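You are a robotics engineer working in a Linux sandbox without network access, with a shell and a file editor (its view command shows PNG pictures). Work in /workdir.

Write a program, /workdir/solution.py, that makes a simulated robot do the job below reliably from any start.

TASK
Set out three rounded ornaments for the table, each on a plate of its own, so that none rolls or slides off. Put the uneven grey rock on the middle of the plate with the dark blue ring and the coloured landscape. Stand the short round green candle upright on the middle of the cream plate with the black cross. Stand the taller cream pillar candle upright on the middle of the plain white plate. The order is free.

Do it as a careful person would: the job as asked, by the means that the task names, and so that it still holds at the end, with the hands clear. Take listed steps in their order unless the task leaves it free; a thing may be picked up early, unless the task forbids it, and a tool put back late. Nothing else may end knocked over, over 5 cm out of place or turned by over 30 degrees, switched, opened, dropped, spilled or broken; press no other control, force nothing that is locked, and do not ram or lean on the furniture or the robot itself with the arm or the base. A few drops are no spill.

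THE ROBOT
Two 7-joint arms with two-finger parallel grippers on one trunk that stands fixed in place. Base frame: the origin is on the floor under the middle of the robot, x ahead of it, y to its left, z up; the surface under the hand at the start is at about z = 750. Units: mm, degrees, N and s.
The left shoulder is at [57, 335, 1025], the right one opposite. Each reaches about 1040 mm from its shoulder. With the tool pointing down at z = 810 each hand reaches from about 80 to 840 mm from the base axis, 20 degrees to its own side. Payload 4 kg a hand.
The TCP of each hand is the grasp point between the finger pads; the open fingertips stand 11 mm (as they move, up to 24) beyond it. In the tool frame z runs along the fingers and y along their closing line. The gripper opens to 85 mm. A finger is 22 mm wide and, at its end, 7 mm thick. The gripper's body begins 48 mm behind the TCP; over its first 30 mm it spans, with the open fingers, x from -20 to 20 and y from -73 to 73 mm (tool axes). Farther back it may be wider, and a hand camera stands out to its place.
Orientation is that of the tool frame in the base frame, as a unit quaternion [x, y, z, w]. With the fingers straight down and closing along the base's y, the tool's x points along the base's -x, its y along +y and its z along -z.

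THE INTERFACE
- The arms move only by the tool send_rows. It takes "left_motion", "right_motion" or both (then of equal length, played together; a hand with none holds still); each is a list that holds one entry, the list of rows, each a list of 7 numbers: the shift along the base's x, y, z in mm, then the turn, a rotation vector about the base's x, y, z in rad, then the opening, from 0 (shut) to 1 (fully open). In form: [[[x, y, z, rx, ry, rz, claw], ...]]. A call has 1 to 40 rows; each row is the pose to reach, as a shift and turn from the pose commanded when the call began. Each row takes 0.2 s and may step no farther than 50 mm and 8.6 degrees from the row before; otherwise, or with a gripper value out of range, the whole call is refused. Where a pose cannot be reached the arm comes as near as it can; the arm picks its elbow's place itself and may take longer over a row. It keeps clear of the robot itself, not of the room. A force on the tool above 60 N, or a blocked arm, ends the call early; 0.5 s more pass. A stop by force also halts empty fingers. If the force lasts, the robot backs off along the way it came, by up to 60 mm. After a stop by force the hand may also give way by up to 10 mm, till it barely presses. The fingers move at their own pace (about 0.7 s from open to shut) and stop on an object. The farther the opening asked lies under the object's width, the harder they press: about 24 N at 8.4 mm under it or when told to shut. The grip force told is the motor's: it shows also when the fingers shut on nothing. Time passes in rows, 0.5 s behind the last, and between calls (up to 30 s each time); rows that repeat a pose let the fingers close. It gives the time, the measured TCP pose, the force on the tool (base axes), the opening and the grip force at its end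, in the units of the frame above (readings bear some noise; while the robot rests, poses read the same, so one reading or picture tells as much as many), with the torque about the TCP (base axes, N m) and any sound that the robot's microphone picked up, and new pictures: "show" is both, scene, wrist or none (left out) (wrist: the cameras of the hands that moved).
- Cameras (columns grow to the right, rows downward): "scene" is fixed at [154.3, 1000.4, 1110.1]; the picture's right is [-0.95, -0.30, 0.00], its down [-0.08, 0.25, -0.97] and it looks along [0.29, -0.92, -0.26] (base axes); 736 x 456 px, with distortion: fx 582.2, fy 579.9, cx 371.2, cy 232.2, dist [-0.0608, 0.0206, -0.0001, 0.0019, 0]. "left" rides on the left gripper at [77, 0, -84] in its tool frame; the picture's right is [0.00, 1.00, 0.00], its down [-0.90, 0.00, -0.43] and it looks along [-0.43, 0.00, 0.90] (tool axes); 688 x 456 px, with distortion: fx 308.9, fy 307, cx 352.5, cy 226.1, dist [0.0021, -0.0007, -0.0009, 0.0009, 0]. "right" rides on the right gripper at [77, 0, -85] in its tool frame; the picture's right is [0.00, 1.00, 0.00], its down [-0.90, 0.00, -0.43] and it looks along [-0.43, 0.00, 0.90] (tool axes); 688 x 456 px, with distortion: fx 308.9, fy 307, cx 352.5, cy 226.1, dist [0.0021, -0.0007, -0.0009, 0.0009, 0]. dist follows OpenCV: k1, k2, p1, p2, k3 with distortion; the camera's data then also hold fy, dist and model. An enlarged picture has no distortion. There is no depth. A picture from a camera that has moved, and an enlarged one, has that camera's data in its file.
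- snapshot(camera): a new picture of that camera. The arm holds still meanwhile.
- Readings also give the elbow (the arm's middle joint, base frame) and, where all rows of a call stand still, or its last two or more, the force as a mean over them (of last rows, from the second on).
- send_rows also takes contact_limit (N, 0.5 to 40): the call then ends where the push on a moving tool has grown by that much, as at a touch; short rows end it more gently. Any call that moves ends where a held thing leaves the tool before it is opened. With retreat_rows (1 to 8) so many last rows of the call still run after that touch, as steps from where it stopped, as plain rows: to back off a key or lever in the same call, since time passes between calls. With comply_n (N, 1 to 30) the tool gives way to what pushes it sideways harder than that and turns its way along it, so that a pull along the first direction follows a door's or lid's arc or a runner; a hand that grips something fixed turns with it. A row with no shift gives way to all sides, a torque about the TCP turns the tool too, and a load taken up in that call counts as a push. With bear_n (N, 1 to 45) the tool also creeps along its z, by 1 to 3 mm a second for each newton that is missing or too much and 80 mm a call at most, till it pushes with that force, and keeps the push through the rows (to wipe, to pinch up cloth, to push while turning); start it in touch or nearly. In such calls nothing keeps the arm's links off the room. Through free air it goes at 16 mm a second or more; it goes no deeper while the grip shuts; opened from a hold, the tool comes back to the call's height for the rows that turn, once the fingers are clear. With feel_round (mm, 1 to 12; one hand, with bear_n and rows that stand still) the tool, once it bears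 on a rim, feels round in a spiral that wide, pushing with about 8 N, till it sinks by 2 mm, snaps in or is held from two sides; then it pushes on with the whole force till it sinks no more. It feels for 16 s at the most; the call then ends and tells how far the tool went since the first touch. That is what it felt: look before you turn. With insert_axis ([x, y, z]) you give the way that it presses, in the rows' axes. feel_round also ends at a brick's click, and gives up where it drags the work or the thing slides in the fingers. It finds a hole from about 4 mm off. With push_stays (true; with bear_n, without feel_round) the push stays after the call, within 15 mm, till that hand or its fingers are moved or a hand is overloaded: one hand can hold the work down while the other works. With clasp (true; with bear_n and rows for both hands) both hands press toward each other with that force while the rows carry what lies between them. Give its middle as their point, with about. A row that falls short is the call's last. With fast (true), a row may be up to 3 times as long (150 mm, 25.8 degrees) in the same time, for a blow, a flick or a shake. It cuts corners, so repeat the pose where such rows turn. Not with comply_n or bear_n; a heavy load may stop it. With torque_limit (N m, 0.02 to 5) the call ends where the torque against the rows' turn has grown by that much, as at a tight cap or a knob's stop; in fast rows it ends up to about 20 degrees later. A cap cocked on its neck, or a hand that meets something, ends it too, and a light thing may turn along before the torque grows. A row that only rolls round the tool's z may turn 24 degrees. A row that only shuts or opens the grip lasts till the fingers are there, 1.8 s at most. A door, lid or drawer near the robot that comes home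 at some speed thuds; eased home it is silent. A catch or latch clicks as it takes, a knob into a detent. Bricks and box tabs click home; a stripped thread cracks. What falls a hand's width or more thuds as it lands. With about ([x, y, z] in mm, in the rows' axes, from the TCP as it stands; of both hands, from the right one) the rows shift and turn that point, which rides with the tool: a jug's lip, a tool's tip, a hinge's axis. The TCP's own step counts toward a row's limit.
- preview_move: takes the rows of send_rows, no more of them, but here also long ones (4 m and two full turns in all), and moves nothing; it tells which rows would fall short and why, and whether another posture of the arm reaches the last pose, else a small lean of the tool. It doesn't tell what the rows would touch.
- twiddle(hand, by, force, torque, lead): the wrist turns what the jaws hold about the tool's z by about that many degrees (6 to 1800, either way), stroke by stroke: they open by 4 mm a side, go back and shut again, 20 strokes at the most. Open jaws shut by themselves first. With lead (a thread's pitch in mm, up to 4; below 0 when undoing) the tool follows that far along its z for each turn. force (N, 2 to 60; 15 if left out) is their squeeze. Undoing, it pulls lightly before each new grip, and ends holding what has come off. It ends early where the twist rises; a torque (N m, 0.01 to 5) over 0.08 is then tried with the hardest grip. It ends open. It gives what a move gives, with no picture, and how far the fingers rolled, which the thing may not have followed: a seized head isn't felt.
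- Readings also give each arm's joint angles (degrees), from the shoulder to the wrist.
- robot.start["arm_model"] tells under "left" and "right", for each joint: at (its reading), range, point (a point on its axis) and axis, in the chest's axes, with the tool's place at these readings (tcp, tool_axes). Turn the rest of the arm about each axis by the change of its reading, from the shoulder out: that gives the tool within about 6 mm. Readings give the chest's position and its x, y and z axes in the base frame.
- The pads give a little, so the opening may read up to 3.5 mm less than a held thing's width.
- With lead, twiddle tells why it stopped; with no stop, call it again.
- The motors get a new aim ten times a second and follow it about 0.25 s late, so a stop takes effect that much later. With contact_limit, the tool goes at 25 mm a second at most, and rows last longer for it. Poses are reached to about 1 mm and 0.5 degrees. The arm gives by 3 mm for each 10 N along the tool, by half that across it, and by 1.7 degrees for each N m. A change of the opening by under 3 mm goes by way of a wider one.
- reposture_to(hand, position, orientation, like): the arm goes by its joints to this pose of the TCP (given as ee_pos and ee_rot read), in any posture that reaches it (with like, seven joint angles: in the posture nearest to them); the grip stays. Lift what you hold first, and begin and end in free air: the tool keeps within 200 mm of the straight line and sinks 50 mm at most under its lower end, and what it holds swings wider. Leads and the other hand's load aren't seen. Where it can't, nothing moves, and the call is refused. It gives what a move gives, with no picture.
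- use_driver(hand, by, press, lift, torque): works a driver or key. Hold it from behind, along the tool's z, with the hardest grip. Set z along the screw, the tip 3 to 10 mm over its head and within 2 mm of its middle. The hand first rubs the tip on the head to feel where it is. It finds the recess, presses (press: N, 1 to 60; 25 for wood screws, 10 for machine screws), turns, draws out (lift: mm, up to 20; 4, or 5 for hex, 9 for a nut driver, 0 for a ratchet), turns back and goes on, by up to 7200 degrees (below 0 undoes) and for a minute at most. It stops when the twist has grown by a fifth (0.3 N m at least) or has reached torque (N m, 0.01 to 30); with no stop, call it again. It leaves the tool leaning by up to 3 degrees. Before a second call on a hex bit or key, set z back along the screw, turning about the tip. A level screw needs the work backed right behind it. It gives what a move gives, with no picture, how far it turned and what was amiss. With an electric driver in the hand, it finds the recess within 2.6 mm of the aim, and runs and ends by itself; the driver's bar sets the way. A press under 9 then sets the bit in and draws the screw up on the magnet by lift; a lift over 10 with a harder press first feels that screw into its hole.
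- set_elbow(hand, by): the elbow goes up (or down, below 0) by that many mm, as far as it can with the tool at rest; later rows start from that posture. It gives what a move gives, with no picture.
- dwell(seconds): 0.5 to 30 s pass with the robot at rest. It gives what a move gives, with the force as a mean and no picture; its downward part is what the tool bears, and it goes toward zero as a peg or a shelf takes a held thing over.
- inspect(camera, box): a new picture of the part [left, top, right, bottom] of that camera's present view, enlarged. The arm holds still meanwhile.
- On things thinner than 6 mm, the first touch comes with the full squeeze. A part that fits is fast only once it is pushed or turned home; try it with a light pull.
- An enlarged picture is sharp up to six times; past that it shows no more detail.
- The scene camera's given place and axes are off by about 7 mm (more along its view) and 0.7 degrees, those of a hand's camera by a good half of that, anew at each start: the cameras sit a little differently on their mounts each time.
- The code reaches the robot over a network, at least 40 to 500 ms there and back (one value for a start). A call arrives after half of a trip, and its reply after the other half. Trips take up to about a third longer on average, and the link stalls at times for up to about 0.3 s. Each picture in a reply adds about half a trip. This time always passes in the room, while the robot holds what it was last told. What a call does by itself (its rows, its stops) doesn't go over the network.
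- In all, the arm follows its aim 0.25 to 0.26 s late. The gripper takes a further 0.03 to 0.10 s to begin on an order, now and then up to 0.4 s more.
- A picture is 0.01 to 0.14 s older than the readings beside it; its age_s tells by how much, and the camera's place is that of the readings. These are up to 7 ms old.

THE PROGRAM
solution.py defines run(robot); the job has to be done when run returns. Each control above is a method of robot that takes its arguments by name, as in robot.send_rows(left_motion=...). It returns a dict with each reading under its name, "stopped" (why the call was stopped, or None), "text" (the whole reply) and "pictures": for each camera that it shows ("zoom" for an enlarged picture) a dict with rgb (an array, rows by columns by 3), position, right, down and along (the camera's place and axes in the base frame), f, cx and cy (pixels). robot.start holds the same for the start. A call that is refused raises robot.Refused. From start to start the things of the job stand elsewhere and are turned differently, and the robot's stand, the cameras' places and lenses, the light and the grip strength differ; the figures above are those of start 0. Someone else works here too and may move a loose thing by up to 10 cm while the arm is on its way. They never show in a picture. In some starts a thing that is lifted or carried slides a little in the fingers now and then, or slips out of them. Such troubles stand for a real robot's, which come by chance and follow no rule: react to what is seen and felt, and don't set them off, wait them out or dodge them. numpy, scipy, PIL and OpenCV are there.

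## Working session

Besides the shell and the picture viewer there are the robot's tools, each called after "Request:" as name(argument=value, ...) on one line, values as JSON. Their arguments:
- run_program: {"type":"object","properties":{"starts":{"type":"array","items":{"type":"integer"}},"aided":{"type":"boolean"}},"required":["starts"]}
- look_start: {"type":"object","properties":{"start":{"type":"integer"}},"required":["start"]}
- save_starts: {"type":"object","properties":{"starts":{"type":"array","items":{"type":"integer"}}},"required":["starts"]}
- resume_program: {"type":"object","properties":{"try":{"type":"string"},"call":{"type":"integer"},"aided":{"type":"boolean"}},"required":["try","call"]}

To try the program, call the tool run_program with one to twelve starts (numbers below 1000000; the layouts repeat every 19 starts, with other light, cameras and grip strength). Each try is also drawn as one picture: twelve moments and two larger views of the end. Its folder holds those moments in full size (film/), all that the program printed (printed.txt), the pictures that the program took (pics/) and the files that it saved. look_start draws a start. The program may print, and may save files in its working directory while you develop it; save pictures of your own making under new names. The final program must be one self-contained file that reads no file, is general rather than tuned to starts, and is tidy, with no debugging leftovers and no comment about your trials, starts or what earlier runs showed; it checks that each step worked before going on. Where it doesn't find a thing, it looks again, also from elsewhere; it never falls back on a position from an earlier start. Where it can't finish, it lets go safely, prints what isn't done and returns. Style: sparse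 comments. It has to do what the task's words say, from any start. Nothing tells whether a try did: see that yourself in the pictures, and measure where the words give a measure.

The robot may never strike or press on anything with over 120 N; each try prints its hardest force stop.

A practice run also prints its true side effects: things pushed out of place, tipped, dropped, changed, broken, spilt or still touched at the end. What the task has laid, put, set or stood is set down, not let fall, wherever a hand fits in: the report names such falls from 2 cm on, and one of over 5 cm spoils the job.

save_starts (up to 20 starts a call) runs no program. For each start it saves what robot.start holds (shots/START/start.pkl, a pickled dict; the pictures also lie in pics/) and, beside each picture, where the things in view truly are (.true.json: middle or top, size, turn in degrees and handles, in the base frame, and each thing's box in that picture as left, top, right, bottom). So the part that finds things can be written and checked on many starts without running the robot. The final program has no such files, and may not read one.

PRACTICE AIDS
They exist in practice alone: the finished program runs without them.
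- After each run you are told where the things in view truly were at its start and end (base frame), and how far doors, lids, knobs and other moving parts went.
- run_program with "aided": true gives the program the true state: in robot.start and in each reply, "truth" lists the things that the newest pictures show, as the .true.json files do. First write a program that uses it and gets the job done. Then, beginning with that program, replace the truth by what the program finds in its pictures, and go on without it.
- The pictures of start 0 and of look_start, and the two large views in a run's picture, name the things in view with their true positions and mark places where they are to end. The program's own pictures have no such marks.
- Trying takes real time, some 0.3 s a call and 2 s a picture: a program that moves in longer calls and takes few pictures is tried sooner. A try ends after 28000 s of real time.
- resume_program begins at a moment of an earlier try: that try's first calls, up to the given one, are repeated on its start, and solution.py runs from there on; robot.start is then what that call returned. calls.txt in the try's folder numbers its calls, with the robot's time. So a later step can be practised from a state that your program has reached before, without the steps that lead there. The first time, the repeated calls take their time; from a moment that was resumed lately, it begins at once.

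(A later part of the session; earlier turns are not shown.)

```bash
cd /workdir; cat src/a_head* src/b_view* src/c_find*
```

```text
"""Stands a rock and two candles on the middles of their plates."""
import itertools
from contextlib import suppress
from dataclasses import dataclass, replace

import cv2
import numpy as np
from scipy import ndimage
from scipy.optimize import least_squares
from scipy.spatial.transform import Rotation as Rot

TABLE = 750.0
ROCK, GREEN, PILLAR = "grey rock", "green candle", "cream pillar candle"
LAKE, CROSS, WHITE = "landscape plate", "cross plate", "white plate"
JOBS = {ROCK: LAKE, GREEN: CROSS, PILLAR: WHITE}
# radius, height
SIZE = {ROCK: (44.0, 47.0), GREEN: (33.0, 46.0), PILLAR: (36.0, 100.0),
        LAKE: (118.4, 18.0), CROSS: (121.4, 18.0), WHITE: (100.0, 21.0)}
WELL = {LAKE: 18.0, CROSS: 18.0, WHITE: 6.0}  # height of each plate's middle
OVAL = {CROSS: 5.8}
BEVEL = {GREEN: 2.5, PILLAR: 0.2}
AREA = (140, 1150), (-800, 800)
NEARBY = 170.0

SIDE = {"left": 1, "right": -1}
UPPER_ARM, FOREARM, WRIST = 421.0, 314.0, 310.0
LENS, LENS_TILT = np.array([77.0, 0.0, -85.0]), 25.5
# The open hand as balls (x, y, z, radius) in the tool frame; the first two are the fingertips.
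HAND = np.array([[0, 46, 3, 11], [0, -46, 3, 11], [0, 52, -20, 14], [0, -52, -20, 14],
                 [0, 57, -48, 18], [0, -57, -48, 18], [0, 40, -72, 22], [0, -40, -72, 22],
                 [82, 0, -95, 30], [0, 0, -105, 40], [0, 0, -155, 46], [55, 0, -180, 38],
                 [0, 0, -210, 48], [0, 0, -260, 48], [0, 0, -315, 52]], float)
TRAVEL = TABLE + 230
APPROACH, LIFT, SAG = 85.0, 47.0, 15.0
# x, y, yaw and pitch of the left hand; the right hand mirrors it
SWEEP = [(450, 330, -90, 35), (370, 380, 0, 25), (450, 300, 65, 30), (700, 260, 0, 30)]
SWEEP_SHIFTS = [(0, 0), (60, -60), (-30, 90)]
GRIP = {ROCK: (28, 58), GREEN: (63, 72), PILLAR: (67, 76)}  # openings of a sound hold
CENTRED = {ROCK: 15.0, GREEN: 10.0, PILLAR: 10.0}
TRIES, ROUNDS = 8, 4


@dataclass
class Thing:
    centre: np.ndarray
    yaw: float = 0.0  # of the rock's long axis, or toward a lying candle's wick
    rise: float = 90.0  # of a candle's wick: 90 upright, 0 lying, -90 upside down
    match: float = 1.0  # share of the visible outline that the picture bears out
    sight: float = 1.0  # share of the outline that was in sight
    ranged: bool = False  # whether its distance comes from its apparent size


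# A pose is (x, y, z, yaw, pitch, roll). At zero angles the fingers point down and the camera is
# on the +x side; pitch swings the fingers toward the camera's side, roll toward the left.
def attitude(pose):
    pose = np.asarray(pose, float)
    angles = np.stack([pose[..., 3], pose[..., 5] + 180.0, pose[..., 4]], -1)
    return Rot.from_euler("ZXY", angles, degrees=True)


def wrap(angle):
    return (angle + 180.0) % 360.0 - 180.0


def gap(a, b):
    return np.linalg.norm(np.asarray(a)[..., :2] - np.asarray(b)[..., :2], axis=-1)


def shoulder(hand):
    return np.array([60.0, 330.0 * SIDE[hand], 1025.0])


def bearing(hand, point):
    d = np.asarray(point)[..., :2] - shoulder(hand)[:2]
    return np.degrees(np.arctan2(d[..., 1], d[..., 0]))


def backed(pose, distance):
    out = np.array(pose, float)
    out[..., :3] -= distance * attitude(pose).apply([0.0, 0.0, 1.0])
    return out


def raised(pose, height):
    return pose + np.array([0, 0, height, 0, 0, 0])


def table_of(*columns):
    return np.stack([c.ravel() for c in np.meshgrid(*columns, indexing="ij")], 1).astype(float)


def strain(hand, poses):
    """How awkward the poses are for the arm, with its elbow up; infinite out of reach."""
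    tool = attitude(poses).apply([0.0, 0.0, 1.0])
    arm = poses[:, :3] - WRIST * tool - shoulder(hand)
    span = np.linalg.norm(arm, axis=1, keepdims=True)
    along = arm / span
    up = [0.0, 0.0, 1.0] - along * along[:, 2:]
    up /= np.linalg.norm(up, axis=1, keepdims=True)
    cos = np.clip((FOREARM ** 2 + span ** 2 - UPPER_ARM ** 2) / (2 * FOREARM * span), -1, 1)
    forearm = along * cos - up * np.sqrt(1 - cos ** 2)
    bend = np.degrees(np.arccos(np.clip((forearm * tool).sum(1), -1, 1)))
    twist = np.abs(poses[:, 3] - bearing(hand, arm + shoulder(hand)))
    span = span[:, 0]
    cost = (np.maximum(span - 700, 0) + np.maximum(310 - span, 0)) / 3 + twist / 15
    cost += np.maximum(twist - 90, 0) / 4 + np.maximum(20 - bend, 0) / 4
    fits = (span < 725) & (span > 265) & (bend < 108) & (twist < 135) & (arm[:, 0] > 60)
    return np.where(fits, cost, np.inf)


def ramp(value, zero, one):
    return np.clip((value - zero) / (one - zero), 0, 1)


def circle(count):
    angle = np.arange(count) * 2 * np.pi / count
    return np.column_stack([np.cos(angle), np.sin(angle), 0 * angle])


def centre_height(name, rise):
    radius, height = SIZE[name]
    return radius if rise == 0 else height / 2


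def axes_of(thing):
    return Rot.from_euler("ZY", [thing.yaw, 90 - thing.rise], degrees=True)


def model(name, thing):
    """Points whose hull is the thing's outline."""
    radius, height = SIZE[name]
    if name == ROCK:
        points = np.concatenate([circle(24) * np.cos(a) + [0, 0, np.sin(a)] for a in np.linspace(-1.2, 1.2, 7)])
        points *= [42, 20, 22]
    elif name in WELL:
        points = circle(72) * [radius + OVAL.get(name, 0), radius - OVAL.get(name, 0), 0] + [0, 0, height / 2 - 2]
    else:
        bevel = BEVEL[name]
        points = np.concatenate([circle(36) * r + [0, 0, end * z] for end in (-1, 1)
                                 for r, z in [(radius - bevel, height / 2), (radius, height / 2 - 2 * bevel)]])
    return thing.centre + axes_of(thing).apply(points)


class View:
    """A hand camera's picture: its geometry, what the fingers leave free, and its colour cues."""

    def __init__(self, hand, picture, opening, mount):
        self.hand = hand
        rgb = np.asarray(picture["rgb"], np.float32)
        self.given = np.array(picture["position"], float)
        self.given_axes = np.array([picture[k] for k in ("right", "down", "along")], float)
        self.focal = np.array([picture["f"], picture.get("fy", picture["f"])])
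        self.middle = np.array([picture["cx"], picture["cy"]])
        self.set_mount(mount)
        lens = np.array([[self.focal[0], 0, self.middle[0]], [0, self.focal[1], self.middle[1]], [0, 0, 1]])
        dist = np.array(picture.get("dist", np.zeros(5)), float)
        maps = cv2.initUndistortRectifyMap(lens, dist, None, lens, rgb.shape[1::-1], cv2.CV_32FC1)
        rgb = cv2.remap(rgb, *maps, cv2.INTER_LINEAR, borderMode=cv2.BORDER_REPLICATE)

        rows, columns = np.indices(rgb.shape[:2])
        aside = np.abs(columns - self.middle[0]) / self.focal[0] - opening / 238
        below = (rows - self.middle[1]) / self.focal[1]
        between = (aside < -0.06) & (below < 0.56)
        self.free = (between | (below < 0.07 + 0.38 * np.maximum(aside - 0.15, 0))).astype(np.float32)
        self.read_colours(rgb)

    def read_colours(self, rgb):
        """Logarithmic colour ratios, taken against the bare table so that exposure and cast drop out."""
        r, g, b = np.log(cv2.GaussianBlur(rgb, (0, 0), 0.7) + 4).transpose(2, 0, 1)
        red, yellow = r - g, g - b
        wood = (red > 0.2) & (yellow > 0.38) & (r > 4.7) & (self.free > 0)
        usual = [np.median(c[wood]) if wood.sum() > 500 else d for c, d in [(red, 0.42), (g, 4.85), (b, 4.2)]]
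        red = red - 0.7 * (usual[0] - 0.42)
        self.light = light = g - usual[1]
        green = ramp(yellow - 2 * red, 0.15, 0.85)
        pale = ramp(b - usual[2], 0.1, 1.1)
        self.table = ramp(red, 0.12, 0.2) * ramp(red + 0.35 * light, 0.17, 0.27) * ramp(light, -0.9, -0.6)
        self.cue = {
            LAKE: pale, CROSS: pale, WHITE: pale, GREEN: green,
            PILLAR: ramp(yellow, 0.15, 0.31) * ramp(red, 0.38, 0.2) * ramp(light, -0.5, 0) * (1 - green),
            ROCK: (ramp(light, 0.1, -0.2) * ramp(yellow + 0.2 * light, 0.45, 0.3) * ramp(yellow, 0.08, 0.2)
                   * ramp(red, 0.04, 0.13) * ramp(red + 0.15 * light, 0.33, 0.23) * ramp(yellow - red, 0.26, 0.16))}

    def set_mount(self, mount):
        self.eye = self.given + mount[:3] @ self.given_axes
        self.axes = Rot.from_rotvec(mount[3:], degrees=True).as_matrix() @ self.given_axes

    def project(self, points):
        local = (points - self.eye) @ self.axes.T
        return local[..., :2] / np.maximum(local[..., 2:], 1e-3) * self.focal + self.middle

    def onto(self, pixels, height):
        rays = (pixels - self.middle) / self.focal @ self.axes[:2] + self.axes[2]
        return self.eye + rays * (height - self.eye[2]) / np.minimum(rays[..., 2:], -1e-3)

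    @staticmethod
    def read(image, pixels):
        pixels = np.clip(pixels, -9, 2000).astype(np.float32)
        flat = pixels.reshape(-1, pixels.shape[-2], 2)
        return cv2.remap(image, flat, None, cv2.INTER_LINEAR).reshape(pixels.shape[:-1])

    def sample(self, image, points):
        """The image's values at those of the points that are in plain sight."""
        pixels = self.project(points)
        return self.read(image, pixels)[self.read(self.free, pixels) > 0.99]

    def silhouette(self, points, margin):
        mask = np.zeros(self.free.shape, np.uint8)
        hull = cv2.convexHull(np.clip(self.project(points), -3000, 3000).astype(np.int32))
        cv2.fillConvexPoly(mask, hull, 1)
        return cv2.polylines(mask, [hull], True, 1, 2 * margin + 1) > 0

    def outline(self, points):
        """Evenly spaced points of the silhouette's edge, and its outward normals in the picture."""
        pixels = self.project(points)
        loop = cv2.convexHull(pixels.astype(np.float32), returnPoints=False)[:, 0]
        loop = np.append(loop, loop[0])
        length = np.append(0, np.cumsum(np.linalg.norm(np.diff(pixels[loop], axis=0), axis=1)))
        marks = np.arange(72) * length[-1] / 72
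        edge = np.column_stack([np.interp(marks, length, points[loop, k]) for k in range(3)])
        pixels = self.project(edge)
        normals = (np.roll(pixels, -1, 0) - np.roll(pixels, 1, 0))[:, ::-1] * [1, -1]
        return edge, normals / np.maximum(np.linalg.norm(normals, axis=1, keepdims=True), 1e-6)


def candidates(view, name, height, near):
    """Pixels where the cue stands out from its surroundings at about the thing's size."""
    xs, ys = np.arange(*AREA[0], 4), np.arange(*AREA[1], 4)
    grid = table_of(xs, ys, [height]).reshape(len(xs), len(ys), 3)
    pixels = view.project(grid)
    free = view.read(view.free, pixels)
    cue = view.read(view.cue[name], pixels) * free
    radius = SIZE[name][0]
    inner = (radius - 22, radius - 6) if name in WELL else (0, 17 if name == ROCK else 26)
    span = np.arange(-((radius + 24) // 4), (radius + 24) // 4 + 1) * 4
    distance = np.hypot(*np.meshgrid(span, span))
    means = []
    for low, high in (inner, (radius + 7, radius + 22)):
        kernel = ((distance >= low) & (distance <= high)).astype(np.float32)
        total, seen = (cv2.filter2D(m, -1, kernel / kernel.sum(), borderType=cv2.BORDER_CONSTANT) for m in (cue, free))
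        means.append(np.where(seen > 0.3, total / np.maximum(seen, 0.3), np.nan))
    score = np.nan_to_num(means[0] - means[1])
    if near is not None:
        score[gap(view.onto(pixels, near[2]), near) > NEARBY] = 0
    found = []
    while len(found) < 4 and score.max() > 0.2:
        best = np.unravel_index(score.argmax(), score.shape)
        found.append(pixels[best])
        score[gap(grid, grid[best]) < radius + 15] = 0
    return found


def contrast(view, name, thing, band, shifts):
    """The cue's drop across the outline for each shift of the thing, and where that is in sight."""
    edge, normals = view.outline(model(name, thing))
    pixels = view.project(edge + shifts[:, None])
    step = max(band * view.focal[0] / np.linalg.norm(thing.centre - view.eye), 2.0) * normals
    seen = view.read(view.free, pixels + step) * view.read(view.free, pixels - step) > 0.99
    drop = sum(view.read(view.cue[name], pixels - k * step) - view.read(view.cue[name], pixels + k * step)
               for k in (0.35, 0.65, 1.0)) / 3
    return drop * seen, seen


def fit(view, name, thing):
    """Slides and turns the thing's outline onto the edge in the picture, coarsely and then finely.

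    A plate in full view also slides along the line of sight, so that its size tells its distance."""
    slack = 6.0 if name == ROCK else 0.0
    turns = name in (ROCK, CROSS) or thing.rise == 0
    depths = [0]
    for step, count, band, yaws in [(4, 6, 8, range(0, 180, 15)), (1.5, 3, 4, range(-10, 11, 5)), (0.4, 4, 2, (-2, 0, 2))]:
        line = (thing.centre - view.eye) / np.linalg.norm(thing.centre - view.eye)
        span = range(-count, count + 1)
        shifts = step * table_of(span, span, depths) @ [[1, 0, 0], [0, 1, 0], 4 * line]
        options = []
        for yaw in yaws if turns else [0]:
            turned = replace(thing, yaw=thing.yaw + yaw)
            drop, seen = contrast(view, name, turned, max(band, slack), shifts)
            score = drop.sum(1) / (np.maximum(seen.sum(1), 20) + 10)
            best = score.argmax()
            options.append((score[best], replace(turned, centre=thing.centre + shifts[best], sight=seen[best].mean())))
        thing = max(options, key=lambda o: o[0])[1]
        if name in WELL and band == 8 and thing.sight > 0.75:
            depths = range(-4, 5)
    drop, seen = contrast(view, name, thing, max(3.5, slack), np.zeros((1, 3)))
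    match = ramp(drop, 0.05, 0.3).sum() / max(seen.sum(), 1)
    return replace(thing, match=match, sight=seen.mean(), ranged=len(depths) > 1)


def rings(thing, radii, height):
    return np.concatenate([circle(48) * r for r in radii]) + [*thing.centre[:2], height]


def looks_right(view, name, thing):
    """Whether the inside of a fitted outline is what the thing shows there."""
    if name in WELL:
        band = view.sample(view.light, rings(thing, (70, 76, 82), thing.centre[2] + SIZE[name][1] / 2))
        return len(band) > 30 and (np.median(np.abs(np.diff(band))) > 0.06) == (name == LAKE)
    points = model(name, thing)
    if name == PILLAR and thing.rise:
        inside = rings(thing, (12, 20, 27), points[:, 2].max())
    else:
        inside = thing.centre + np.concatenate([(points - thing.centre) * k for k in (0.3, 0.6)])
    values, light = view.sample(view.cue[name], inside), view.sample(view.light, inside)
    if len(values) < len(inside) / 2 or values.mean() < 0.75:
        return False
    return name != ROCK or (light.mean() > -1.3 and light.std() < 0.3)


def find(view, name, floor_at, known=None):
    """Every good fit of the thing in the picture, the best first; near its known place, if given."""
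    guesses = [] if known is None else [replace(known, rise=abs(known.rise))]
    for pixel in candidates(view, name, TABLE + 0.8 * SIZE[name][1], known and known.centre):
        for rise in (90, 0) if name in BEVEL else (90,):
            lift = centre_height(name, rise)
            level = lift * (1.5 if rise else 1)
            floor = TABLE if name in WELL else floor_at(view.onto(pixel, TABLE + level))
            guesses.append(Thing(np.append(view.onto(pixel, floor + level)[:2], floor + lift), 0.0, rise))
    fits = [fit(view, name, guess) for guess in guesses]
    sight, match = (0.7, 0.72 if name in WELL else 0.65) if known is None else (0.25, 0.55)
    found = [t for t in fits if t.sight > sight and t.match > match + 0.12 * (t.rise == 0) and looks_right(view, name, t)]
    return sorted(found, key=lambda t: -t.match - t.sight / 4 - 0.05 * bool(t.rise))


def in_place(view, name, thing):
    """Whether the thing's colour fills its expected silhouette and not what lies around that."""
    points = model(name, thing)
    margin = int(14 * view.focal[0] / np.linalg.norm(thing.centre - view.eye))
    inside = view.silhouette(points, 0) & (view.free > 0)
    around = view.silhouette(points, margin) & (view.free > 0) & ~inside
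    return inside.any() and around.any() and view.cue[name][inside].mean() - view.cue[name][around].mean() > 0.42


def shows_wick(view, name, thing):
    """Whether there is a small dark mark where the candle's wick should be."""
    tip = thing.centre + axes_of(thing).apply([0, 0, SIZE[name][1] / 2 + 3])
    size = int(3 * view.focal[0] / np.linalg.norm(tip - view.eye)) * 2 + 3
    marks = cv2.morphologyEx(view.light, cv2.MORPH_BLACKHAT, np.ones((size, size), np.uint8))
    return marks[view.silhouette(tip + 5 * np.concatenate([np.eye(3), -np.eye(3)]), 1)].max(initial=0) > 0.08


def with_wick(view, name, thing, known):
    """The fitted candle, turned the way its wick points."""
    if thing.rise:
        return thing if shows_wick(view, name, thing) else replace(thing, rise=-90)
    beyond = (view.eye - thing.centre) @ axes_of(thing).apply([0, 0, 1])
    if abs(beyond) < SIZE[name][1] / 2 + 70:
        return replace(thing, yaw=known.yaw + wrap(2 * (thing.yaw - known.yaw)) / 2)
    facing = replace(thing, yaw=thing.yaw + 180 * (beyond < 0))
    return replace(facing, yaw=facing.yaw + 180 * (not shows_wick(view, name, facing)))
```

```bash
cd /workdir; cat src/c2_world.py src/d_plan.py
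```

```text
def agreed(sightings):
    """The largest group of sightings (view, thing) that put the thing in the same place."""
    groups = [{view: t for view, t in sightings[::-1] if gap(t.centre, seed.centre) < 28 and t.rise == seed.rise}
              for _, seed in sightings]
    return max(groups, key=lambda group: sum(t.match ** 4 * t.sight for t in group.values()), default={})


def true_height(name, thing):
    return TABLE + SIZE[name][1] / 2 if name in WELL else thing.centre[2]


class Mounts:
    """Each camera's mount correction, such that its views of things that stood still agree."""

    def __init__(self):
        self.of = {hand: np.zeros(6) for hand in SIDE}
        self.marks = []

    def add(self, track, view, thing, height):
        ray = view.axes @ (thing.centre - view.eye)
        weight = thing.match ** 4 * thing.sight ** 2 * 700 / (np.linalg.norm(ray) + 300)
        side = list(SIDE).index(view.hand)
        self.marks.append((track, side, view.given, view.given_axes, ray, height, thing.ranged, weight))

    def solve(self):
        track, side, given, axes, ray, height, ranged, weight = map(np.array, zip(*self.marks))
        shares = (track[:, None] == track) * weight ** 2
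        shares /= shares.sum(1, keepdims=True)

        def errors(x):
            mount = x.reshape(2, 6)[side]
            eye = given + np.einsum("ni,nij->nj", mount[:, :3], axes)
            way = np.einsum("ni,nij->nj", Rot.from_rotvec(-mount[:, 3:], degrees=True).apply(ray), axes)
            hits = eye[:, :2] + way[:, :2] * ((height - eye[:, 2]) / way[:, 2])[:, None]
            misses = np.column_stack([hits - shares @ hits, (eye[:, 2] + way[:, 2] - height) * ranged / 2])
            return np.append(misses * weight[:, None], x / np.tile([3, 3, 8, 0.3, 0.3, 0.3], 2))

        self.of = dict(zip(SIDE, least_squares(errors, np.zeros(12), loss="soft_l1").x.reshape(2, 6)))


class Clutter:
    """The room that other things may take up: whatever no picture has shown to be over bare table."""
    CELL = np.array([10.0, 10.0, 15.0])

    def __init__(self):
        spans = [np.arange(*span, step) for span, step in zip([*AREA, (TABLE, TABLE + 380)], self.CELL)]
        self.cells = table_of(*spans).reshape(*map(len, spans), 3)
        self.seen = np.zeros(self.cells.shape[:3], bool)
        self.empty = self.seen.copy()
        self.table = self.room = None

    def carve(self, views, things):
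        for view in views:
            pixels = view.project(self.cells)
            free = view.read(view.free, pixels) > 0.99
            self.seen |= free
            self.empty |= free & (view.read(cv2.medianBlur(view.table, 5), pixels) > 0.6)
        for name, thing in things.items():
            self.empty[gap(self.cells[:, :, 0], thing.centre) < SIZE[name][0] + 18] = True
        bare = ndimage.binary_opening(self.empty[..., 0], iterations=4).astype(np.uint8)
        if bare.any():
            cv2.fillConvexPoly(bare, cv2.convexHull(cv2.findNonZero(bare)), 1)
        self.table = ndimage.binary_erosion(bare, iterations=3)
        solid = self.seen & ~self.empty
        feet = solid[..., 0] & self.table
        solid &= ndimage.binary_dilation(feet, iterations=3)[..., None]
        solid &= ~np.logical_or.accumulate(np.logical_or.accumulate(solid, 2) & ~solid, 2)
        parts = ndimage.label(solid)[0]
        solid &= np.isin(parts, parts[..., 0][feet])
        outside, inside = (ndimage.distance_transform_edt(m, self.CELL) for m in (~solid, solid))
        self.room = outside - inside - 5

    def distance(self, points):
        index = np.moveaxis((points - self.cells[0, 0, 0]) / self.CELL, -1, 0)
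        return ndimage.map_coordinates(self.room, index, order=1, mode="nearest")


class World:
    def __init__(self):
        self.things = {}
        self.tracks = {}  # a thing's track lasts for as long as it stands still
        self.numbers = itertools.count()
        self.mounts = Mounts()
        self.clutter = Clutter()
        self.failed_grasps = []

    def plate_under(self, point):
        return next((p for p in WELL if p in self.things and gap(self.things[p].centre, point) < SIZE[p][0]), None)

    def floor_at(self, point):
        return TABLE + WELL.get(self.plate_under(point), 0)

    def expect(self, name, thing):
        self.things[name] = thing
        self.tracks[name] = next(self.numbers)

    def adopt(self, name, sightings):
        """Takes the thing's place from the most direct sighting, after all have refined the mounts."""
        view, thing = min(sightings.items(), key=lambda s: gap(s[0].eye, s[1].centre) - 1000 * s[1].sight)
        pixel, height = view.project(thing.centre), true_height(name, thing)
        if name != ROCK and thing.rise:
            for sighting in sightings.items():
                self.mounts.add(self.tracks[name], *sighting, height)
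            self.mounts.solve()
        view.set_mount(self.mounts.of[view.hand])
        self.things[name] = replace(thing, centre=view.onto(pixel, height))

    def search(self, views, names):
        """Looks for things anywhere in several pictures, the plates first."""
        for name in sorted(names, key=lambda n: n not in WELL):
            sightings = agreed([(view, thing) for view in views for thing in find(view, name, self.floor_at)])
            if sightings:
                self.tracks[name] = next(self.numbers)
                self.adopt(name, sightings)
            for view in views:
                view.set_mount(self.mounts.of[view.hand])
        self.clutter.carve(views, self.things)

    def observe(self, view, name):
        """Looks for a thing around its known place; tells whether it was seen."""
        known = self.things[name]
        found = find(view, name, self.floor_at, known)
        if not found:
            return False
        thing = with_wick(view, name, found[0], known) if name in BEVEL else found[0]
        if gap(thing.centre, known.centre) > 10:
            self.expect(name, thing)
        self.adopt(name, {view: thing})
        return True

    def distance(self, points, ignore):
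        """How far the points are from everything on the table but the ignored things."""
        room = self.clutter.distance(points)
        for name, thing in self.things.items():
            if name not in ignore:
                radius, half = SIZE[name][0], centre_height(name, thing.rise)
                radius = radius if thing.rise else np.hypot(radius, SIZE[name][1] / 2)
                aside, above = gap(points, thing.centre) - radius, points[..., 2] - thing.centre[2] - half
                room = np.minimum(room, np.hypot(np.maximum(aside, 0), np.maximum(above, 0))
                                  + np.minimum(np.maximum(aside, above), 0))
        return room

    def free_spots(self, name, goal):
        inside = ndimage.binary_erosion(self.clutter.table, iterations=6)
        spots = self.clutter.cells[::4, ::4, 0][inside[::4, ::4]]
        spots = spots[self.distance(spots + [0, 0, 10], [name]) > 75]
        return spots[np.argsort(gap(spots, goal) + gap(spots, self.things[name].centre) + gap(spots, [600, 0]))][:12:2]
@dataclass
class Transfer:
    cost: float
    hand: str
    pick: np.ndarray
    place: np.ndarray
    opening: float
    result: Thing


def finger_dip(poses, opening):
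    """How far the lowest corner of a fingertip lies below the TCP."""
    pitch, roll = np.radians(poses[:, 4]), np.radians(poses[:, 5])
    tip = np.sqrt(57.0 ** 2 - (opening / 2 - 6.3) ** 2) - 33.0
    return ((tip * np.cos(pitch) + 11 * np.abs(np.sin(pitch))) * np.cos(roll)
            + (opening / 2 + 7) * np.abs(np.sin(roll)))


def grasps(name, thing, hand):
    """Candidate grasps: poses, costs, the wick's rise seen along the hand's yaw, the opening."""
    ahead = bearing(hand, thing.centre)
    pitches, rolls = np.arange(-45, 51, 5), np.arange(-30, 31, 5)
    if name == ROCK:
        turn, skew, pitch, roll = table_of([0, 180], [-12, -6, 0, 6, 12], pitches[5:], rolls).T
    elif thing.rise == 0:
        turn, skew, pitch, roll = table_of([0, 180], [0], pitches, rolls).T
    else:
        turn, skew, pitch, roll = table_of(np.arange(0, 360, 15), [0], pitches, [0]).T
    yaw = ahead + wrap(turn + skew + (ahead if name != ROCK and thing.rise else thing.yaw) - ahead)
    poses = np.column_stack([np.tile(thing.centre, (len(yaw), 1)), yaw, pitch, roll])
    cost = np.abs(pitch) / 5 + np.maximum(np.abs(pitch) - 30, 0) / 2 + 1.5 * np.abs(roll) + np.abs(skew) / 2
    rise = turn if name != ROCK and thing.rise == 0 else np.full(len(yaw), thing.rise)
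    opening = 72.0 if name == ROCK else 85.0
    if name == ROCK:
        dip = np.maximum(finger_dip(poses, opening), finger_dip(poses, 38.0))
        tool = attitude(poses).apply([0.0, 0.0, 1.0])
        poses[:, :3] += tool * (np.maximum(dip + 4 - centre_height(name, 90), 0) / tool[:, 2])[:, None]
    else:
        offset = max(SIZE[name][1] / 2 - 22, 4 if thing.rise else 0)
        heading = np.radians(thing.yaw)
        poses[:, :3] += offset * np.array([0, 0, 1] if thing.rise else [np.cos(heading), np.sin(heading), 0])
    return poses, cost, rise, opening


def crowding(world, poses, floor, ignore):
    """A cost for nearness to other things; infinite where the hand's body meets the surface."""
    balls = hand_balls(poses)
    room = (world.distance(balls, ignore) - HAND[:, 3]).min(1)
    cost = np.maximum(25 - room, 0) / 2 + np.maximum(8 - room, 0) * 3
    height = (balls[..., 2] - HAND[:, 3])[:, 2:].min(1) - floor
    return np.where(height > 8, cost + np.maximum(25 - height, 0) / 2, np.inf)


def hand_balls(poses):
    return poses[:, None, :3] + np.einsum("nij,kj->nki", attitude(poses).as_matrix(), HAND[:, :3])


def transfers(world, name, thing, spot, rise, plate=None):
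    """Ways to bring the thing onto the spot (x, y, floor) with that rise, the cheapest first."""
    found = []
    target = np.array(spot, float) + [0, 0, centre_height(name, rise)]
    floor = thing.centre[2] - centre_height(name, thing.rise)
    for hand in SIDE:
        picks, cost, seen_rise, opening = grasps(name, thing, hand)
        cost = cost + strain(hand, picks) + crowding(world, picks, floor, [name, world.plate_under(thing.centre)])
        cost += (gap(thing.centre, shoulder(hand)) + gap(target, shoulder(hand))) / 60
        cost += (strain(hand, backed(picks, APPROACH)) + strain(hand, raised(picks, LIFT))) / 2
        for failed_hand, failed in world.failed_grasps:
            cost += 6 * ((failed_hand == hand) & (np.abs(picks - failed).max(1) < 15))
        keep = np.flatnonzero(np.isfinite(cost))
        if not len(keep):
            continue
        keep = keep[np.argsort(cost[keep])][:250]
        index, yaw, new_rise = table_of(keep, np.arange(-120, 121, 15), [rise] if rise else [0, 180]).T
        index = index.astype(int)
        places = picks[index]
        places[:, 3] = yaw + bearing(hand, target)
        places[:, 4] += wrap(new_rise - seen_rise[index]) if name != ROCK else 0
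        places[:, 5] *= name == ROCK
        turn = attitude(places) * attitude(picks[index]).inv()
        places[:, :3] = target + turn.apply(picks[index, :3] - thing.centre)
        total = cost[index] + strain(hand, places) + crowding(world, places, spot[2], [name, plate])
        total += (strain(hand, backed(places, APPROACH)) + strain(hand, raised(places, LIFT))) / 2
        total += np.abs(places[:, 3] - picks[index, 3]) / 40 + np.maximum(np.abs(places[:, 4]) - 50, 0) / 4
        total[np.abs(places[:, 4]) > 90] = np.inf
        for i in np.argsort(total)[:40]:
            if np.isfinite(total[i]):
                heading = thing.yaw + places[i, 3] - picks[index[i], 3] if name == ROCK else places[i, 3] + new_rise[i]
                found.append(Transfer(total[i], hand, picks[index[i]], places[i], opening, Thing(target, heading, rise)))
    return sorted(found, key=lambda t: t.cost)


def plan(world, name):
    """The next transfer: onto the plate, or to a free spot from where the plate can be reached."""
    thing, plate = world.things[name], JOBS[name]
    goal = [*world.things[plate].centre[:2], TABLE + WELL[plate]]
    if world.distance(np.array([goal]) + [0, 0, 10], [name, plate])[0] < SIZE[name][0]:
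        return None, None
    best = next(iter(transfers(world, name, thing, goal, 90, plate)), None)
    if best and best.cost < 100:
        return best, plate
    choice = (best.cost if best else np.inf, best, plate)
    rise = 0 if thing.rise < 90 else 90
    for spot in world.free_spots(name, goal):
        for first in transfers(world, name, thing, spot, rise)[:1 if rise else 24:3]:
            second = transfers(world, name, first.result, goal, 90, plate)
            if second and first.cost + second[0].cost + 10 < choice[0]:
                choice = (first.cost + second[0].cost + 10, first, None)
    return choice[1:]


def carry_route(world, name, hand, start, end, ignore):
    """The lowest way between two poses that keeps the hand and its load clear of other things."""
    radius = SIZE[name][0]
    base = max(start[2], end[2])
    across = np.array([start[1] - end[1], end[0] - start[0], 0, 0, 0, 0]) / max(gap(start, end), 1.0)
    hang = np.linspace(0, base - TABLE - radius + SAG, 3)
    routes = []
    for lift, aside in table_of([0, 10, 25, 50, 80, 120], [0, 60, -60, 120, -120, 180, -180]):
        points = np.array([start, (start + end) / 2 + aside * across, end])
        points[:, 2] = base + LIFT + lift
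        way = np.concatenate([np.linspace(a, b, 12) for a, b in zip(points, points[1:])])
        load = way[:, None, :3] - np.outer(hang, [0, 0, 1])
        room = np.minimum((world.distance(hand_balls(way), ignore) - HAND[:, 3]).min(1),
                          world.distance(load, ignore).min(1) - radius)
        cost = lift + abs(aside) / 4 + 12 * max(25 - room[2:-2].min(), 0)
        routes.append((cost + 1000 * np.isinf(strain(hand, way)).sum(), points))
    return min(routes, key=lambda r: r[0])[1]


def viewpoints(world, point, height=380.0):
    """Hands and poses, unlike one another, from which a camera sees the point from above; the best first."""
    found = []
    for hand in SIDE:
        turn, back = table_of([0, -35, 35, -70, 70], np.arange(0, 361, 60)).T
        yaw = bearing(hand, point) + turn
        poses = np.zeros((len(yaw), 6))
        poses[:, 3], poses[:, 4] = yaw, LENS_TILT - 8 + np.degrees(np.arctan(back / height))
        poses[:, :3] = [point[0], point[1], TABLE + height] - attitude(poses).apply(LENS)
        poses[:, :2] -= back[:, None] * np.column_stack([np.cos(np.radians(yaw)), np.sin(np.radians(yaw))])
        cost = strain(hand, poses) + back / 12 + crowding(world, poses, TABLE, []) + gap(point, shoulder(hand)) / 100
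        found += [(c, hand, p) for c, p in zip(cost, poses) if np.isfinite(c)]
    chosen = []
    for _, hand, pose in sorted(found, key=lambda f: f[0]):
        if all(np.abs(pose - other).max() > 60 for _, other in chosen):
            chosen.append((hand, pose))
    return chosen[:3]
```

```bash
cd /workdir; cat src/e_arms.py src/f_job.py; cat dev/tail_dev.py dev/topple.py
```

```text
class Trouble(Exception):
    """A step did not work."""


class Stuck(Trouble):
    """Trying again at once would not help."""


class Arms:
    def __init__(self, robot):
        self.robot = robot
        self.now = robot.start
        self.claw = {hand: 1.0 for hand in SIDE}

    def pose(self, hand):
        """The hand's pose, its yaw counted the way the wrist is wound."""
        place = self.now[hand + "_ee_pos"]
        yaw, roll, pitch = (Rot.from_quat(self.now[hand + "_ee_rot"])
                            * Rot.from_euler("x", 180, degrees=True)).as_euler("ZXY", degrees=True)
        joints = self.now[hand + "_joint angles"]
        wound = bearing(hand, place) - SIDE[hand] * (joints[6] + joints[4] * np.cos(np.radians(joints[5])))
        return np.array([*place, wound + wrap(yaw - wound), -pitch, roll])

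    def width(self, hand):
        return self.now[hand + "_gripper_width"]

    def rows(self, hand, way):
        turn = (attitude(way[1:]) * attitude(way[0]).inv()).as_rotvec()
        return [np.column_stack([way[1:, :3] - way[0, :3], turn, np.full(len(turn), self.claw[hand])]).tolist()]

    def play(self, **arguments):
        try:
            self.now = self.robot.send_rows(**arguments)
        except self.robot.Refused as refusal:
            raise Trouble(f"a move was refused: {refusal}") from refusal
        return self.now["stopped"]

    def send(self, goals, step=40.0, **limits):
        """Moves the hands straight to their goals, easing in and out; returns why they stopped, if so."""
        begin = {hand: self.pose(hand) for hand in goals}
        ways = np.array([goals[hand] - begin[hand] for hand in goals], float)
        turning = np.abs(ways[:, 3:]).sum(1).max()
        count = int(np.ceil(max(np.linalg.norm(ways[:, :3], axis=1).max() / step, turning / min(step / 4, 7.5)))) + 2
        speed = np.minimum(np.minimum(np.arange(1, count + 1), np.arange(count, 0, -1)), 3)
        share = np.append(0, np.cumsum(speed) / speed.sum())[:, None]
        size = 22 if turning > 160 else 40
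        for i in range(0, count, size):
            motions = {hand + "_motion": self.rows(hand, begin[hand] + share[i:i + size + 1] * way)
                       for hand, way in zip(goals, ways)}
            if self.play(**motions, **limits):
                break
        return self.now["stopped"]

    def miss(self, hand, goal):
        now = self.pose(hand)
        turn = (attitude(now) * attitude(goal).inv()).magnitude()
        return max(np.linalg.norm(now[:3] - goal[:3]), 2 * np.degrees(turn))

    def move(self, hand, goal, step=40.0, **limits):
        stopped = self.send({hand: goal}, step, **limits)
        if stopped or self.miss(hand, goal) > 6:
            raise Trouble(stopped or f"the {hand} hand fell short")

    @staticmethod
    def above(hand, pose):
        high = np.tile(raised(pose, TRAVEL - pose[2]), (8, 1))
        inward = (shoulder(hand) - pose[:3])[:2] / gap(shoulder(hand), pose)
        high[:, :2] += np.outer(np.arange(8) * 15, inward)
        return high[np.argmax(np.isfinite(strain(hand, high)))]

    def travel(self, hand, goal):
        """Moves an empty hand over everything in the working area."""
        now = self.pose(hand)
        if gap(now, goal) > 40 or np.abs(now - goal)[3:].max() > 20:
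            for end in (now, goal):
                if end[2] < TRAVEL - 10 and self.send({hand: self.above(hand, end)}):
                    raise Trouble(self.now["stopped"])
        self.move(hand, goal)

    def park(self, hand):
        rest = np.array([380, 440 * SIDE[hand], 1080, 0, 10, 0], float)
        if self.miss(hand, rest) > 15:
            self.travel(hand, rest)

    def bring(self, hand, goal):
        self.park("left" if hand == "right" else "right")
        self.travel(hand, goal)

    def grip(self, hand, opening):
        self.claw[hand] = opening / 85.0
        self.play(**{hand + "_motion": [[[0] * 6 + [self.claw[hand]]] * 2]})
        return self.width(hand)

    def holds(self, hand):
        return self.claw[hand] == 0 and self.width(hand) > 12

    def lower(self, hand, place, depth=10.0):
        """Lowers a load until it rests, and tells whether it does; an early touch must be felt twice."""
        touch = place[2]
        for _ in range(4):
            if not self.send({hand: raised(place, -depth)}, 3, contact_limit=2.5) or not self.holds(hand):
                break
            height = self.pose(hand)[2]
            if height < place[2] + 8 or abs(height - touch) < 4:
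                return True
            touch = height
        return False


class Job:
    def __init__(self, robot):
        self.robot = robot
        self.arms = Arms(robot)
        self.world = World()
        self.shifts = itertools.cycle(SWEEP_SHIFTS)
        self.attempts = 0

    def view(self, hand):
        picture = self.robot.snapshot(camera=hand)["pictures"][hand]
        return View(hand, picture, self.arms.width(hand), self.world.mounts.of[hand])

    def search(self, names):
        """Sweeps both cameras over the table, from other places each time."""
        arms, views = self.arms, []
        dx, dy = next(self.shifts)
        for hand in SIDE:
            if arms.pose(hand)[2] < TRAVEL - 10 or arms.pose(hand)[1] * SIDE[hand] < 100:
                arms.park(hand)
        for x, y, yaw, pitch in SWEEP:
            arms.send({hand: np.array([x + dx, (y + dy) * s, 1130, yaw * s, pitch, 0]) for hand, s in SIDE.items()})
            views += [self.view(hand) for hand in SIDE]
        self.world.search(views, names)

    def look_over(self, point, names):
        """Looks down on a point, from other sides if need be, until all these things are seen."""
        for hand, pose in viewpoints(self.world, point):
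            with suppress(Trouble):
                self.arms.bring(hand, pose)
                view = self.view(hand)
                if all([self.world.observe(view, name) for name in names]):
                    return True
        return False

    def locate(self, name):
        """Finds an ornament afresh, with its plate if it is on that: where last seen, or else anywhere."""
        things, plate = self.world.things, JOBS[name]
        for attempt in range(len(SWEEP_SHIFTS) + 1):
            if attempt:
                self.search([name, plate])
            if name in things and plate in things:
                on_plate = self.world.plate_under(things[name].centre) == plate
                if self.look_over(things[name].centre, [plate, name] if on_plate else [name]):
                    return True
        return False

    def find_wick(self, name):
        """Looks at a lying candle from beyond the end that is nearer to the robot."""
        thing = self.world.things[name]
        axis = axes_of(thing).apply([0, 0, 1])
        self.look_over(thing.centre - 190 * axis * np.sign(axis @ (thing.centre - [450, 0, 0])), [name])

    def approach(self, name):
        """Brings an open hand over the thing, anew whenever that is seen to have moved."""
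        arms, world = self.arms, self.world
        for _ in range(5):
            known = world.things[name]
            move, plate = plan(world, name)
            if move is None:
                raise Stuck("there is no way to bring it onto its plate")
            arms.claw[move.hand] = move.opening / 85
            arms.bring(move.hand, backed(move.pick, APPROACH))
            if not world.observe(self.view(move.hand), name):
                raise Trouble("it was not seen under the hand")
            thing = world.things[name]
            turned = abs(wrap(2 * (thing.yaw - known.yaw))) / 2 if name == ROCK or not thing.rise else 0
            if gap(thing.centre, known.centre) < 7 and thing.rise == known.rise and turned < 12:
                move.pick[:3] += thing.centre - known.centre
                return move, plate
        raise Trouble("it did not stay in one place")

    def take(self, name, move):
        arms, hand = self.arms, move.hand
        arms.move(hand, backed(move.pick, APPROACH - 25), 15)
        arms.move(hand, move.pick, 5, contact_limit=5)
        if not in_place(self.view(hand), name, self.world.things[name]):
            raise Trouble("it was not between the fingers")
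        low, high = GRIP[name]
        if not low < arms.grip(hand, 0) < high:
            self.open(move)
            raise Trouble("the fingers did not close on it squarely")

    def bear(self, name, move, goal, step=20.0):
        """Moves the loaded hand, keeping track of where its load would come down."""
        try:
            self.arms.move(move.hand, goal, step)
        finally:
            below = self.arms.pose(move.hand)[:2]
            centre = np.append(below, self.world.floor_at(below) + centre_height(name, move.result.rise))
            self.world.expect(name, replace(move.result, centre=centre))
        if not self.arms.holds(move.hand):
            raise Trouble("it slipped out of the fingers")

    def carry(self, name, move, start, end):
        for pose in carry_route(self.world, name, move.hand, start, end, [name]):
            self.bear(name, move, pose)

    def aim(self, name, move, plate):
        """The pose that centres the load on its plate as seen now, or None if the plate isn't seen."""
        view = self.view(move.hand)
        load = model(name, move.result) + (self.arms.pose(move.hand) - move.place)[:3]
        view.free[view.silhouette(np.concatenate([load, load - [0, 0, 20]]), 15)] = 0
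        if not self.world.observe(view, plate):
            return None
        return move.place + np.pad((self.world.things[plate].centre - move.result.centre)[:2], (0, 4))

    def put_on(self, name, move, plate):
        """Lowers the load onto the plate's middle, following the plate if that is seen to have moved."""
        place, height, touched = move.place, LIFT, None
        for _ in range(8):
            self.bear(name, move, raised(place, height), 15)
            seen = self.aim(name, move, plate)
            if seen is None and height > 2 * LIFT:
                break
            height = LIFT if seen is not None else height + LIFT
            if seen is None or gap(seen, place) > 7:
                place = place if seen is None else seen
                continue
            place = seen
            self.bear(name, move, raised(place, LIFT - 3), 15)
            if self.arms.lower(move.hand, place):
                # If the plate is out of view from this low, only its earlier look can confirm it.
                seen = self.aim(name, move, plate)
                seen, touched = touched if seen is None else seen, place
                if seen is not None and gap(seen, place) < 6:
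                    return
            elif not self.arms.holds(move.hand):
                raise Trouble("it slipped out of the fingers")
        del self.world.things[plate]
        raise Trouble("it could not be centred over its plate")

    def put_back(self, name, move):
        """Sets a load down where it came from, or failing that right below."""
        arms, hand = self.arms, move.hand
        with suppress(Trouble):
            here = arms.pose(hand)
            if gap(here, move.pick) > 20:
                self.carry(name, move, raised(here, move.place[2] - here[2]), move.pick)
        if arms.holds(hand):
            here = arms.pose(hand)
            arms.lower(hand, raised(here, move.pick[2] - here[2]), 25)

    def open(self, move):
        self.arms.grip(move.hand, 85)

    def transfer(self, name):
        arms = self.arms
        move, plate = self.approach(name)
        self.attempts += 1
        try:
            self.take(name, move)
            self.carry(name, move, move.pick, move.place)
            if plate:
                self.put_on(name, move, plate)
            else:
                self.bear(name, move, raised(move.place, LIFT), 15)
                if not arms.lower(move.hand, move.place):
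                    raise Trouble("it did not come to rest")
        except Trouble:
            self.world.failed_grasps.append((move.hand, move.pick))
            if arms.holds(move.hand):
                self.put_back(name, move)
            raise
        finally:
            self.open(move)
            arms.send({move.hand: backed(arms.pose(move.hand), APPROACH)}, 15)

    def settle(self, name):
        """Works on one ornament until it is seen on its plate's middle; returns what is amiss, if anything."""
        things, plate = self.world.things, JOBS[name]
        for tries_left in range(TRIES, -1, -1):
            if not self.locate(name):
                return "it was not found" if plate in things else "its plate was not found"
            if things[name].rise == 90 and gap(things[name].centre, things[plate].centre) < CENTRED[name]:
                return None
            if not tries_left:
                return "it does not stand on the middle of its plate"
            try:
                if things[name].rise == 0:
                    self.find_wick(name)
                self.transfer(name)
            except Stuck as reason:
                return str(reason)
            except Trouble as trouble:
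                print(f"The {name}: {trouble}.")

    def run(self):
        """Goes over the ornaments until a whole round finds nothing left to move."""
        amiss = dict.fromkeys(JOBS, "it was not checked")
        try:
            self.search(list(SIZE))
            for _ in range(ROUNDS):
                before = self.attempts
                for name in JOBS:
                    amiss[name] = self.settle(name)
                if self.attempts == before:
                    break
        except Trouble as trouble:
            print(f"Stopped: {trouble}.")
        for hand in SIDE:
            with suppress(Trouble):
                self.arms.park(hand)
        for name, reason in amiss.items():
            print(f"Not done, the {name}: {reason}." if reason else f"The {name} stands on the {JOBS[name]}.")


def run(robot):
    Job(robot).run()


import pickle, time, traceback
np.set_printoptions(precision=1, suppress=True, linewidth=200)
TRUE = {ROCK: ROCK, GREEN: GREEN, PILLAR: PILLAR, LAKE: "painted lake plate", CROSS: "painted cross plate", WHITE: "side plate"}
LOG, _out, _st = [], [], {}
_print = print
def note(*a): _out.append(f"[{_st['job'].arms.now.get('time', 0):.0f}] " + " ".join(str(x) for x in a))
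def print(*a):
    note("PRINT", *a)
    if "stands on" not in a[0]: _print(a[0][:110])
def _view(self, hand):
    reply = self.robot.snapshot(camera=hand)
    p = dict(reply["pictures"][hand]); rgb = p["rgb"]
    LOG.append(dict(hand=hand, picture=p, truth=reply.get("truth", []), width=self.arms.width(hand), mount=self.world.mounts.of[hand], tags=[]))
    v = View(hand, p, self.arms.width(hand), self.world.mounts.of[hand]); v.log = len(LOG) - 1
    return v
Job.view = _view
def _true(i, name): return next((t for t in LOG[i]["truth"] if t["name"] == TRUE[name]), None)
def _desc(th, t):
    s = f"{th.centre} yaw {th.yaw:.0f} rise {th.rise:.0f} m {th.match:.2f} s {th.sight:.2f}"
    return s + (f" ERR {gap(th.centre, t['centre']):.1f} true yaw {t['yaw']} tilt {t['tilt']}" if t else "")
_obs = World.observe
def _observe(self, view, name):
    ok = _obs(self, view, name); t = _true(view.log, name)
    LOG[view.log]["tags"].append((name, ok, self.things[name]))
    note("see", view.log, name, _desc(self.things[name], t) if ok else f"MISSED {t}")
    return ok
World.observe = _observe
_srch = World.search
def _search(self, views, names):
    _srch(self, views, names)
    for n in names:
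        t = next((x for x in (_true(v.log, n) for v in views) if x), None)
        note("search", n, _desc(self.things[n], t) if n in self.things else "MISSED", "views", sum(m[0] == self.tracks.get(n) for m in self.mounts.marks))
World.search = _search
_plan = plan
def plan(world, name):
    t = time.process_time(); m, p = _plan(world, name)
    note("plan", name, p, *((m.hand, round(m.cost), m.pick.round(), m.place.round()) if m else ("NONE",)), f"{time.process_time() - t:.1f}s")
    return m, p
_route = carry_route
def carry_route(*a):
    r = _route(*a); note("route", r[1].round(), "aside", round(gap(r[1], (r[0] + r[2]) / 2)), "lift", round(r[0][2] - max(a[3][2], a[4][2]))); return r
_lower = Arms.lower
def _low(self, hand, place, *a):
    ok = _lower(self, hand, place, *a); note("lower", ok, self.pose(hand) - place, self.width(hand)); return ok
Arms.lower = _low
_grip = Arms.grip
def _g(self, hand, o):
    w = _grip(self, hand, o); note("grip", hand, o, w); return w
Arms.grip = _g
_play = Arms.play
def _p(self, **k):
    s = _play(self, **k)
    if s and "contact_limit" not in k: note("STOP", s[:150])
    return s
Arms.play = _p
def run(robot):
    job = _st["job"] = Job(robot)
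    try:
        if "prelude" in globals(): prelude(job)
        job.run()
    except Exception:
        _print(traceback.format_exc())
    finally:
        for l in LOG: l["tags"] = [(n, ok, th.__dict__) for n, ok, th in l["tags"]]
        for l in LOG: l["picture"]["rgb"] = cv2.imencode(".png", np.asarray(l["picture"]["rgb"], np.uint8))[1]
        pickle.dump(LOG[:70], open("log.pkl", "wb"))
        open("notes.txt", "w").write("\n".join(_out) + "\n")


def prelude(job):
    job.search(list(SIZE))
    w = job.world
    for name in (PILLAR, GREEN):
        job.locate(name)
        global plan
        keep = plan
        def lay(world, n):
            opts = [t for spot in world.free_spots(n, world.things[n].centre) for t in transfers(world, n, world.things[n], spot, 0)[:40]]
            opts.sort(key=lambda t: t.cost)
            note("lay", opts[0].cost, opts[0].pick.round(), opts[0].place.round())
            return opts[0], None
        plan = lay
        try:
            job.transfer(name)
        except Trouble as t:
            note("prelude trouble", t)
        plan = keep
    note("PRELUDE END")
    job.world = World()
```

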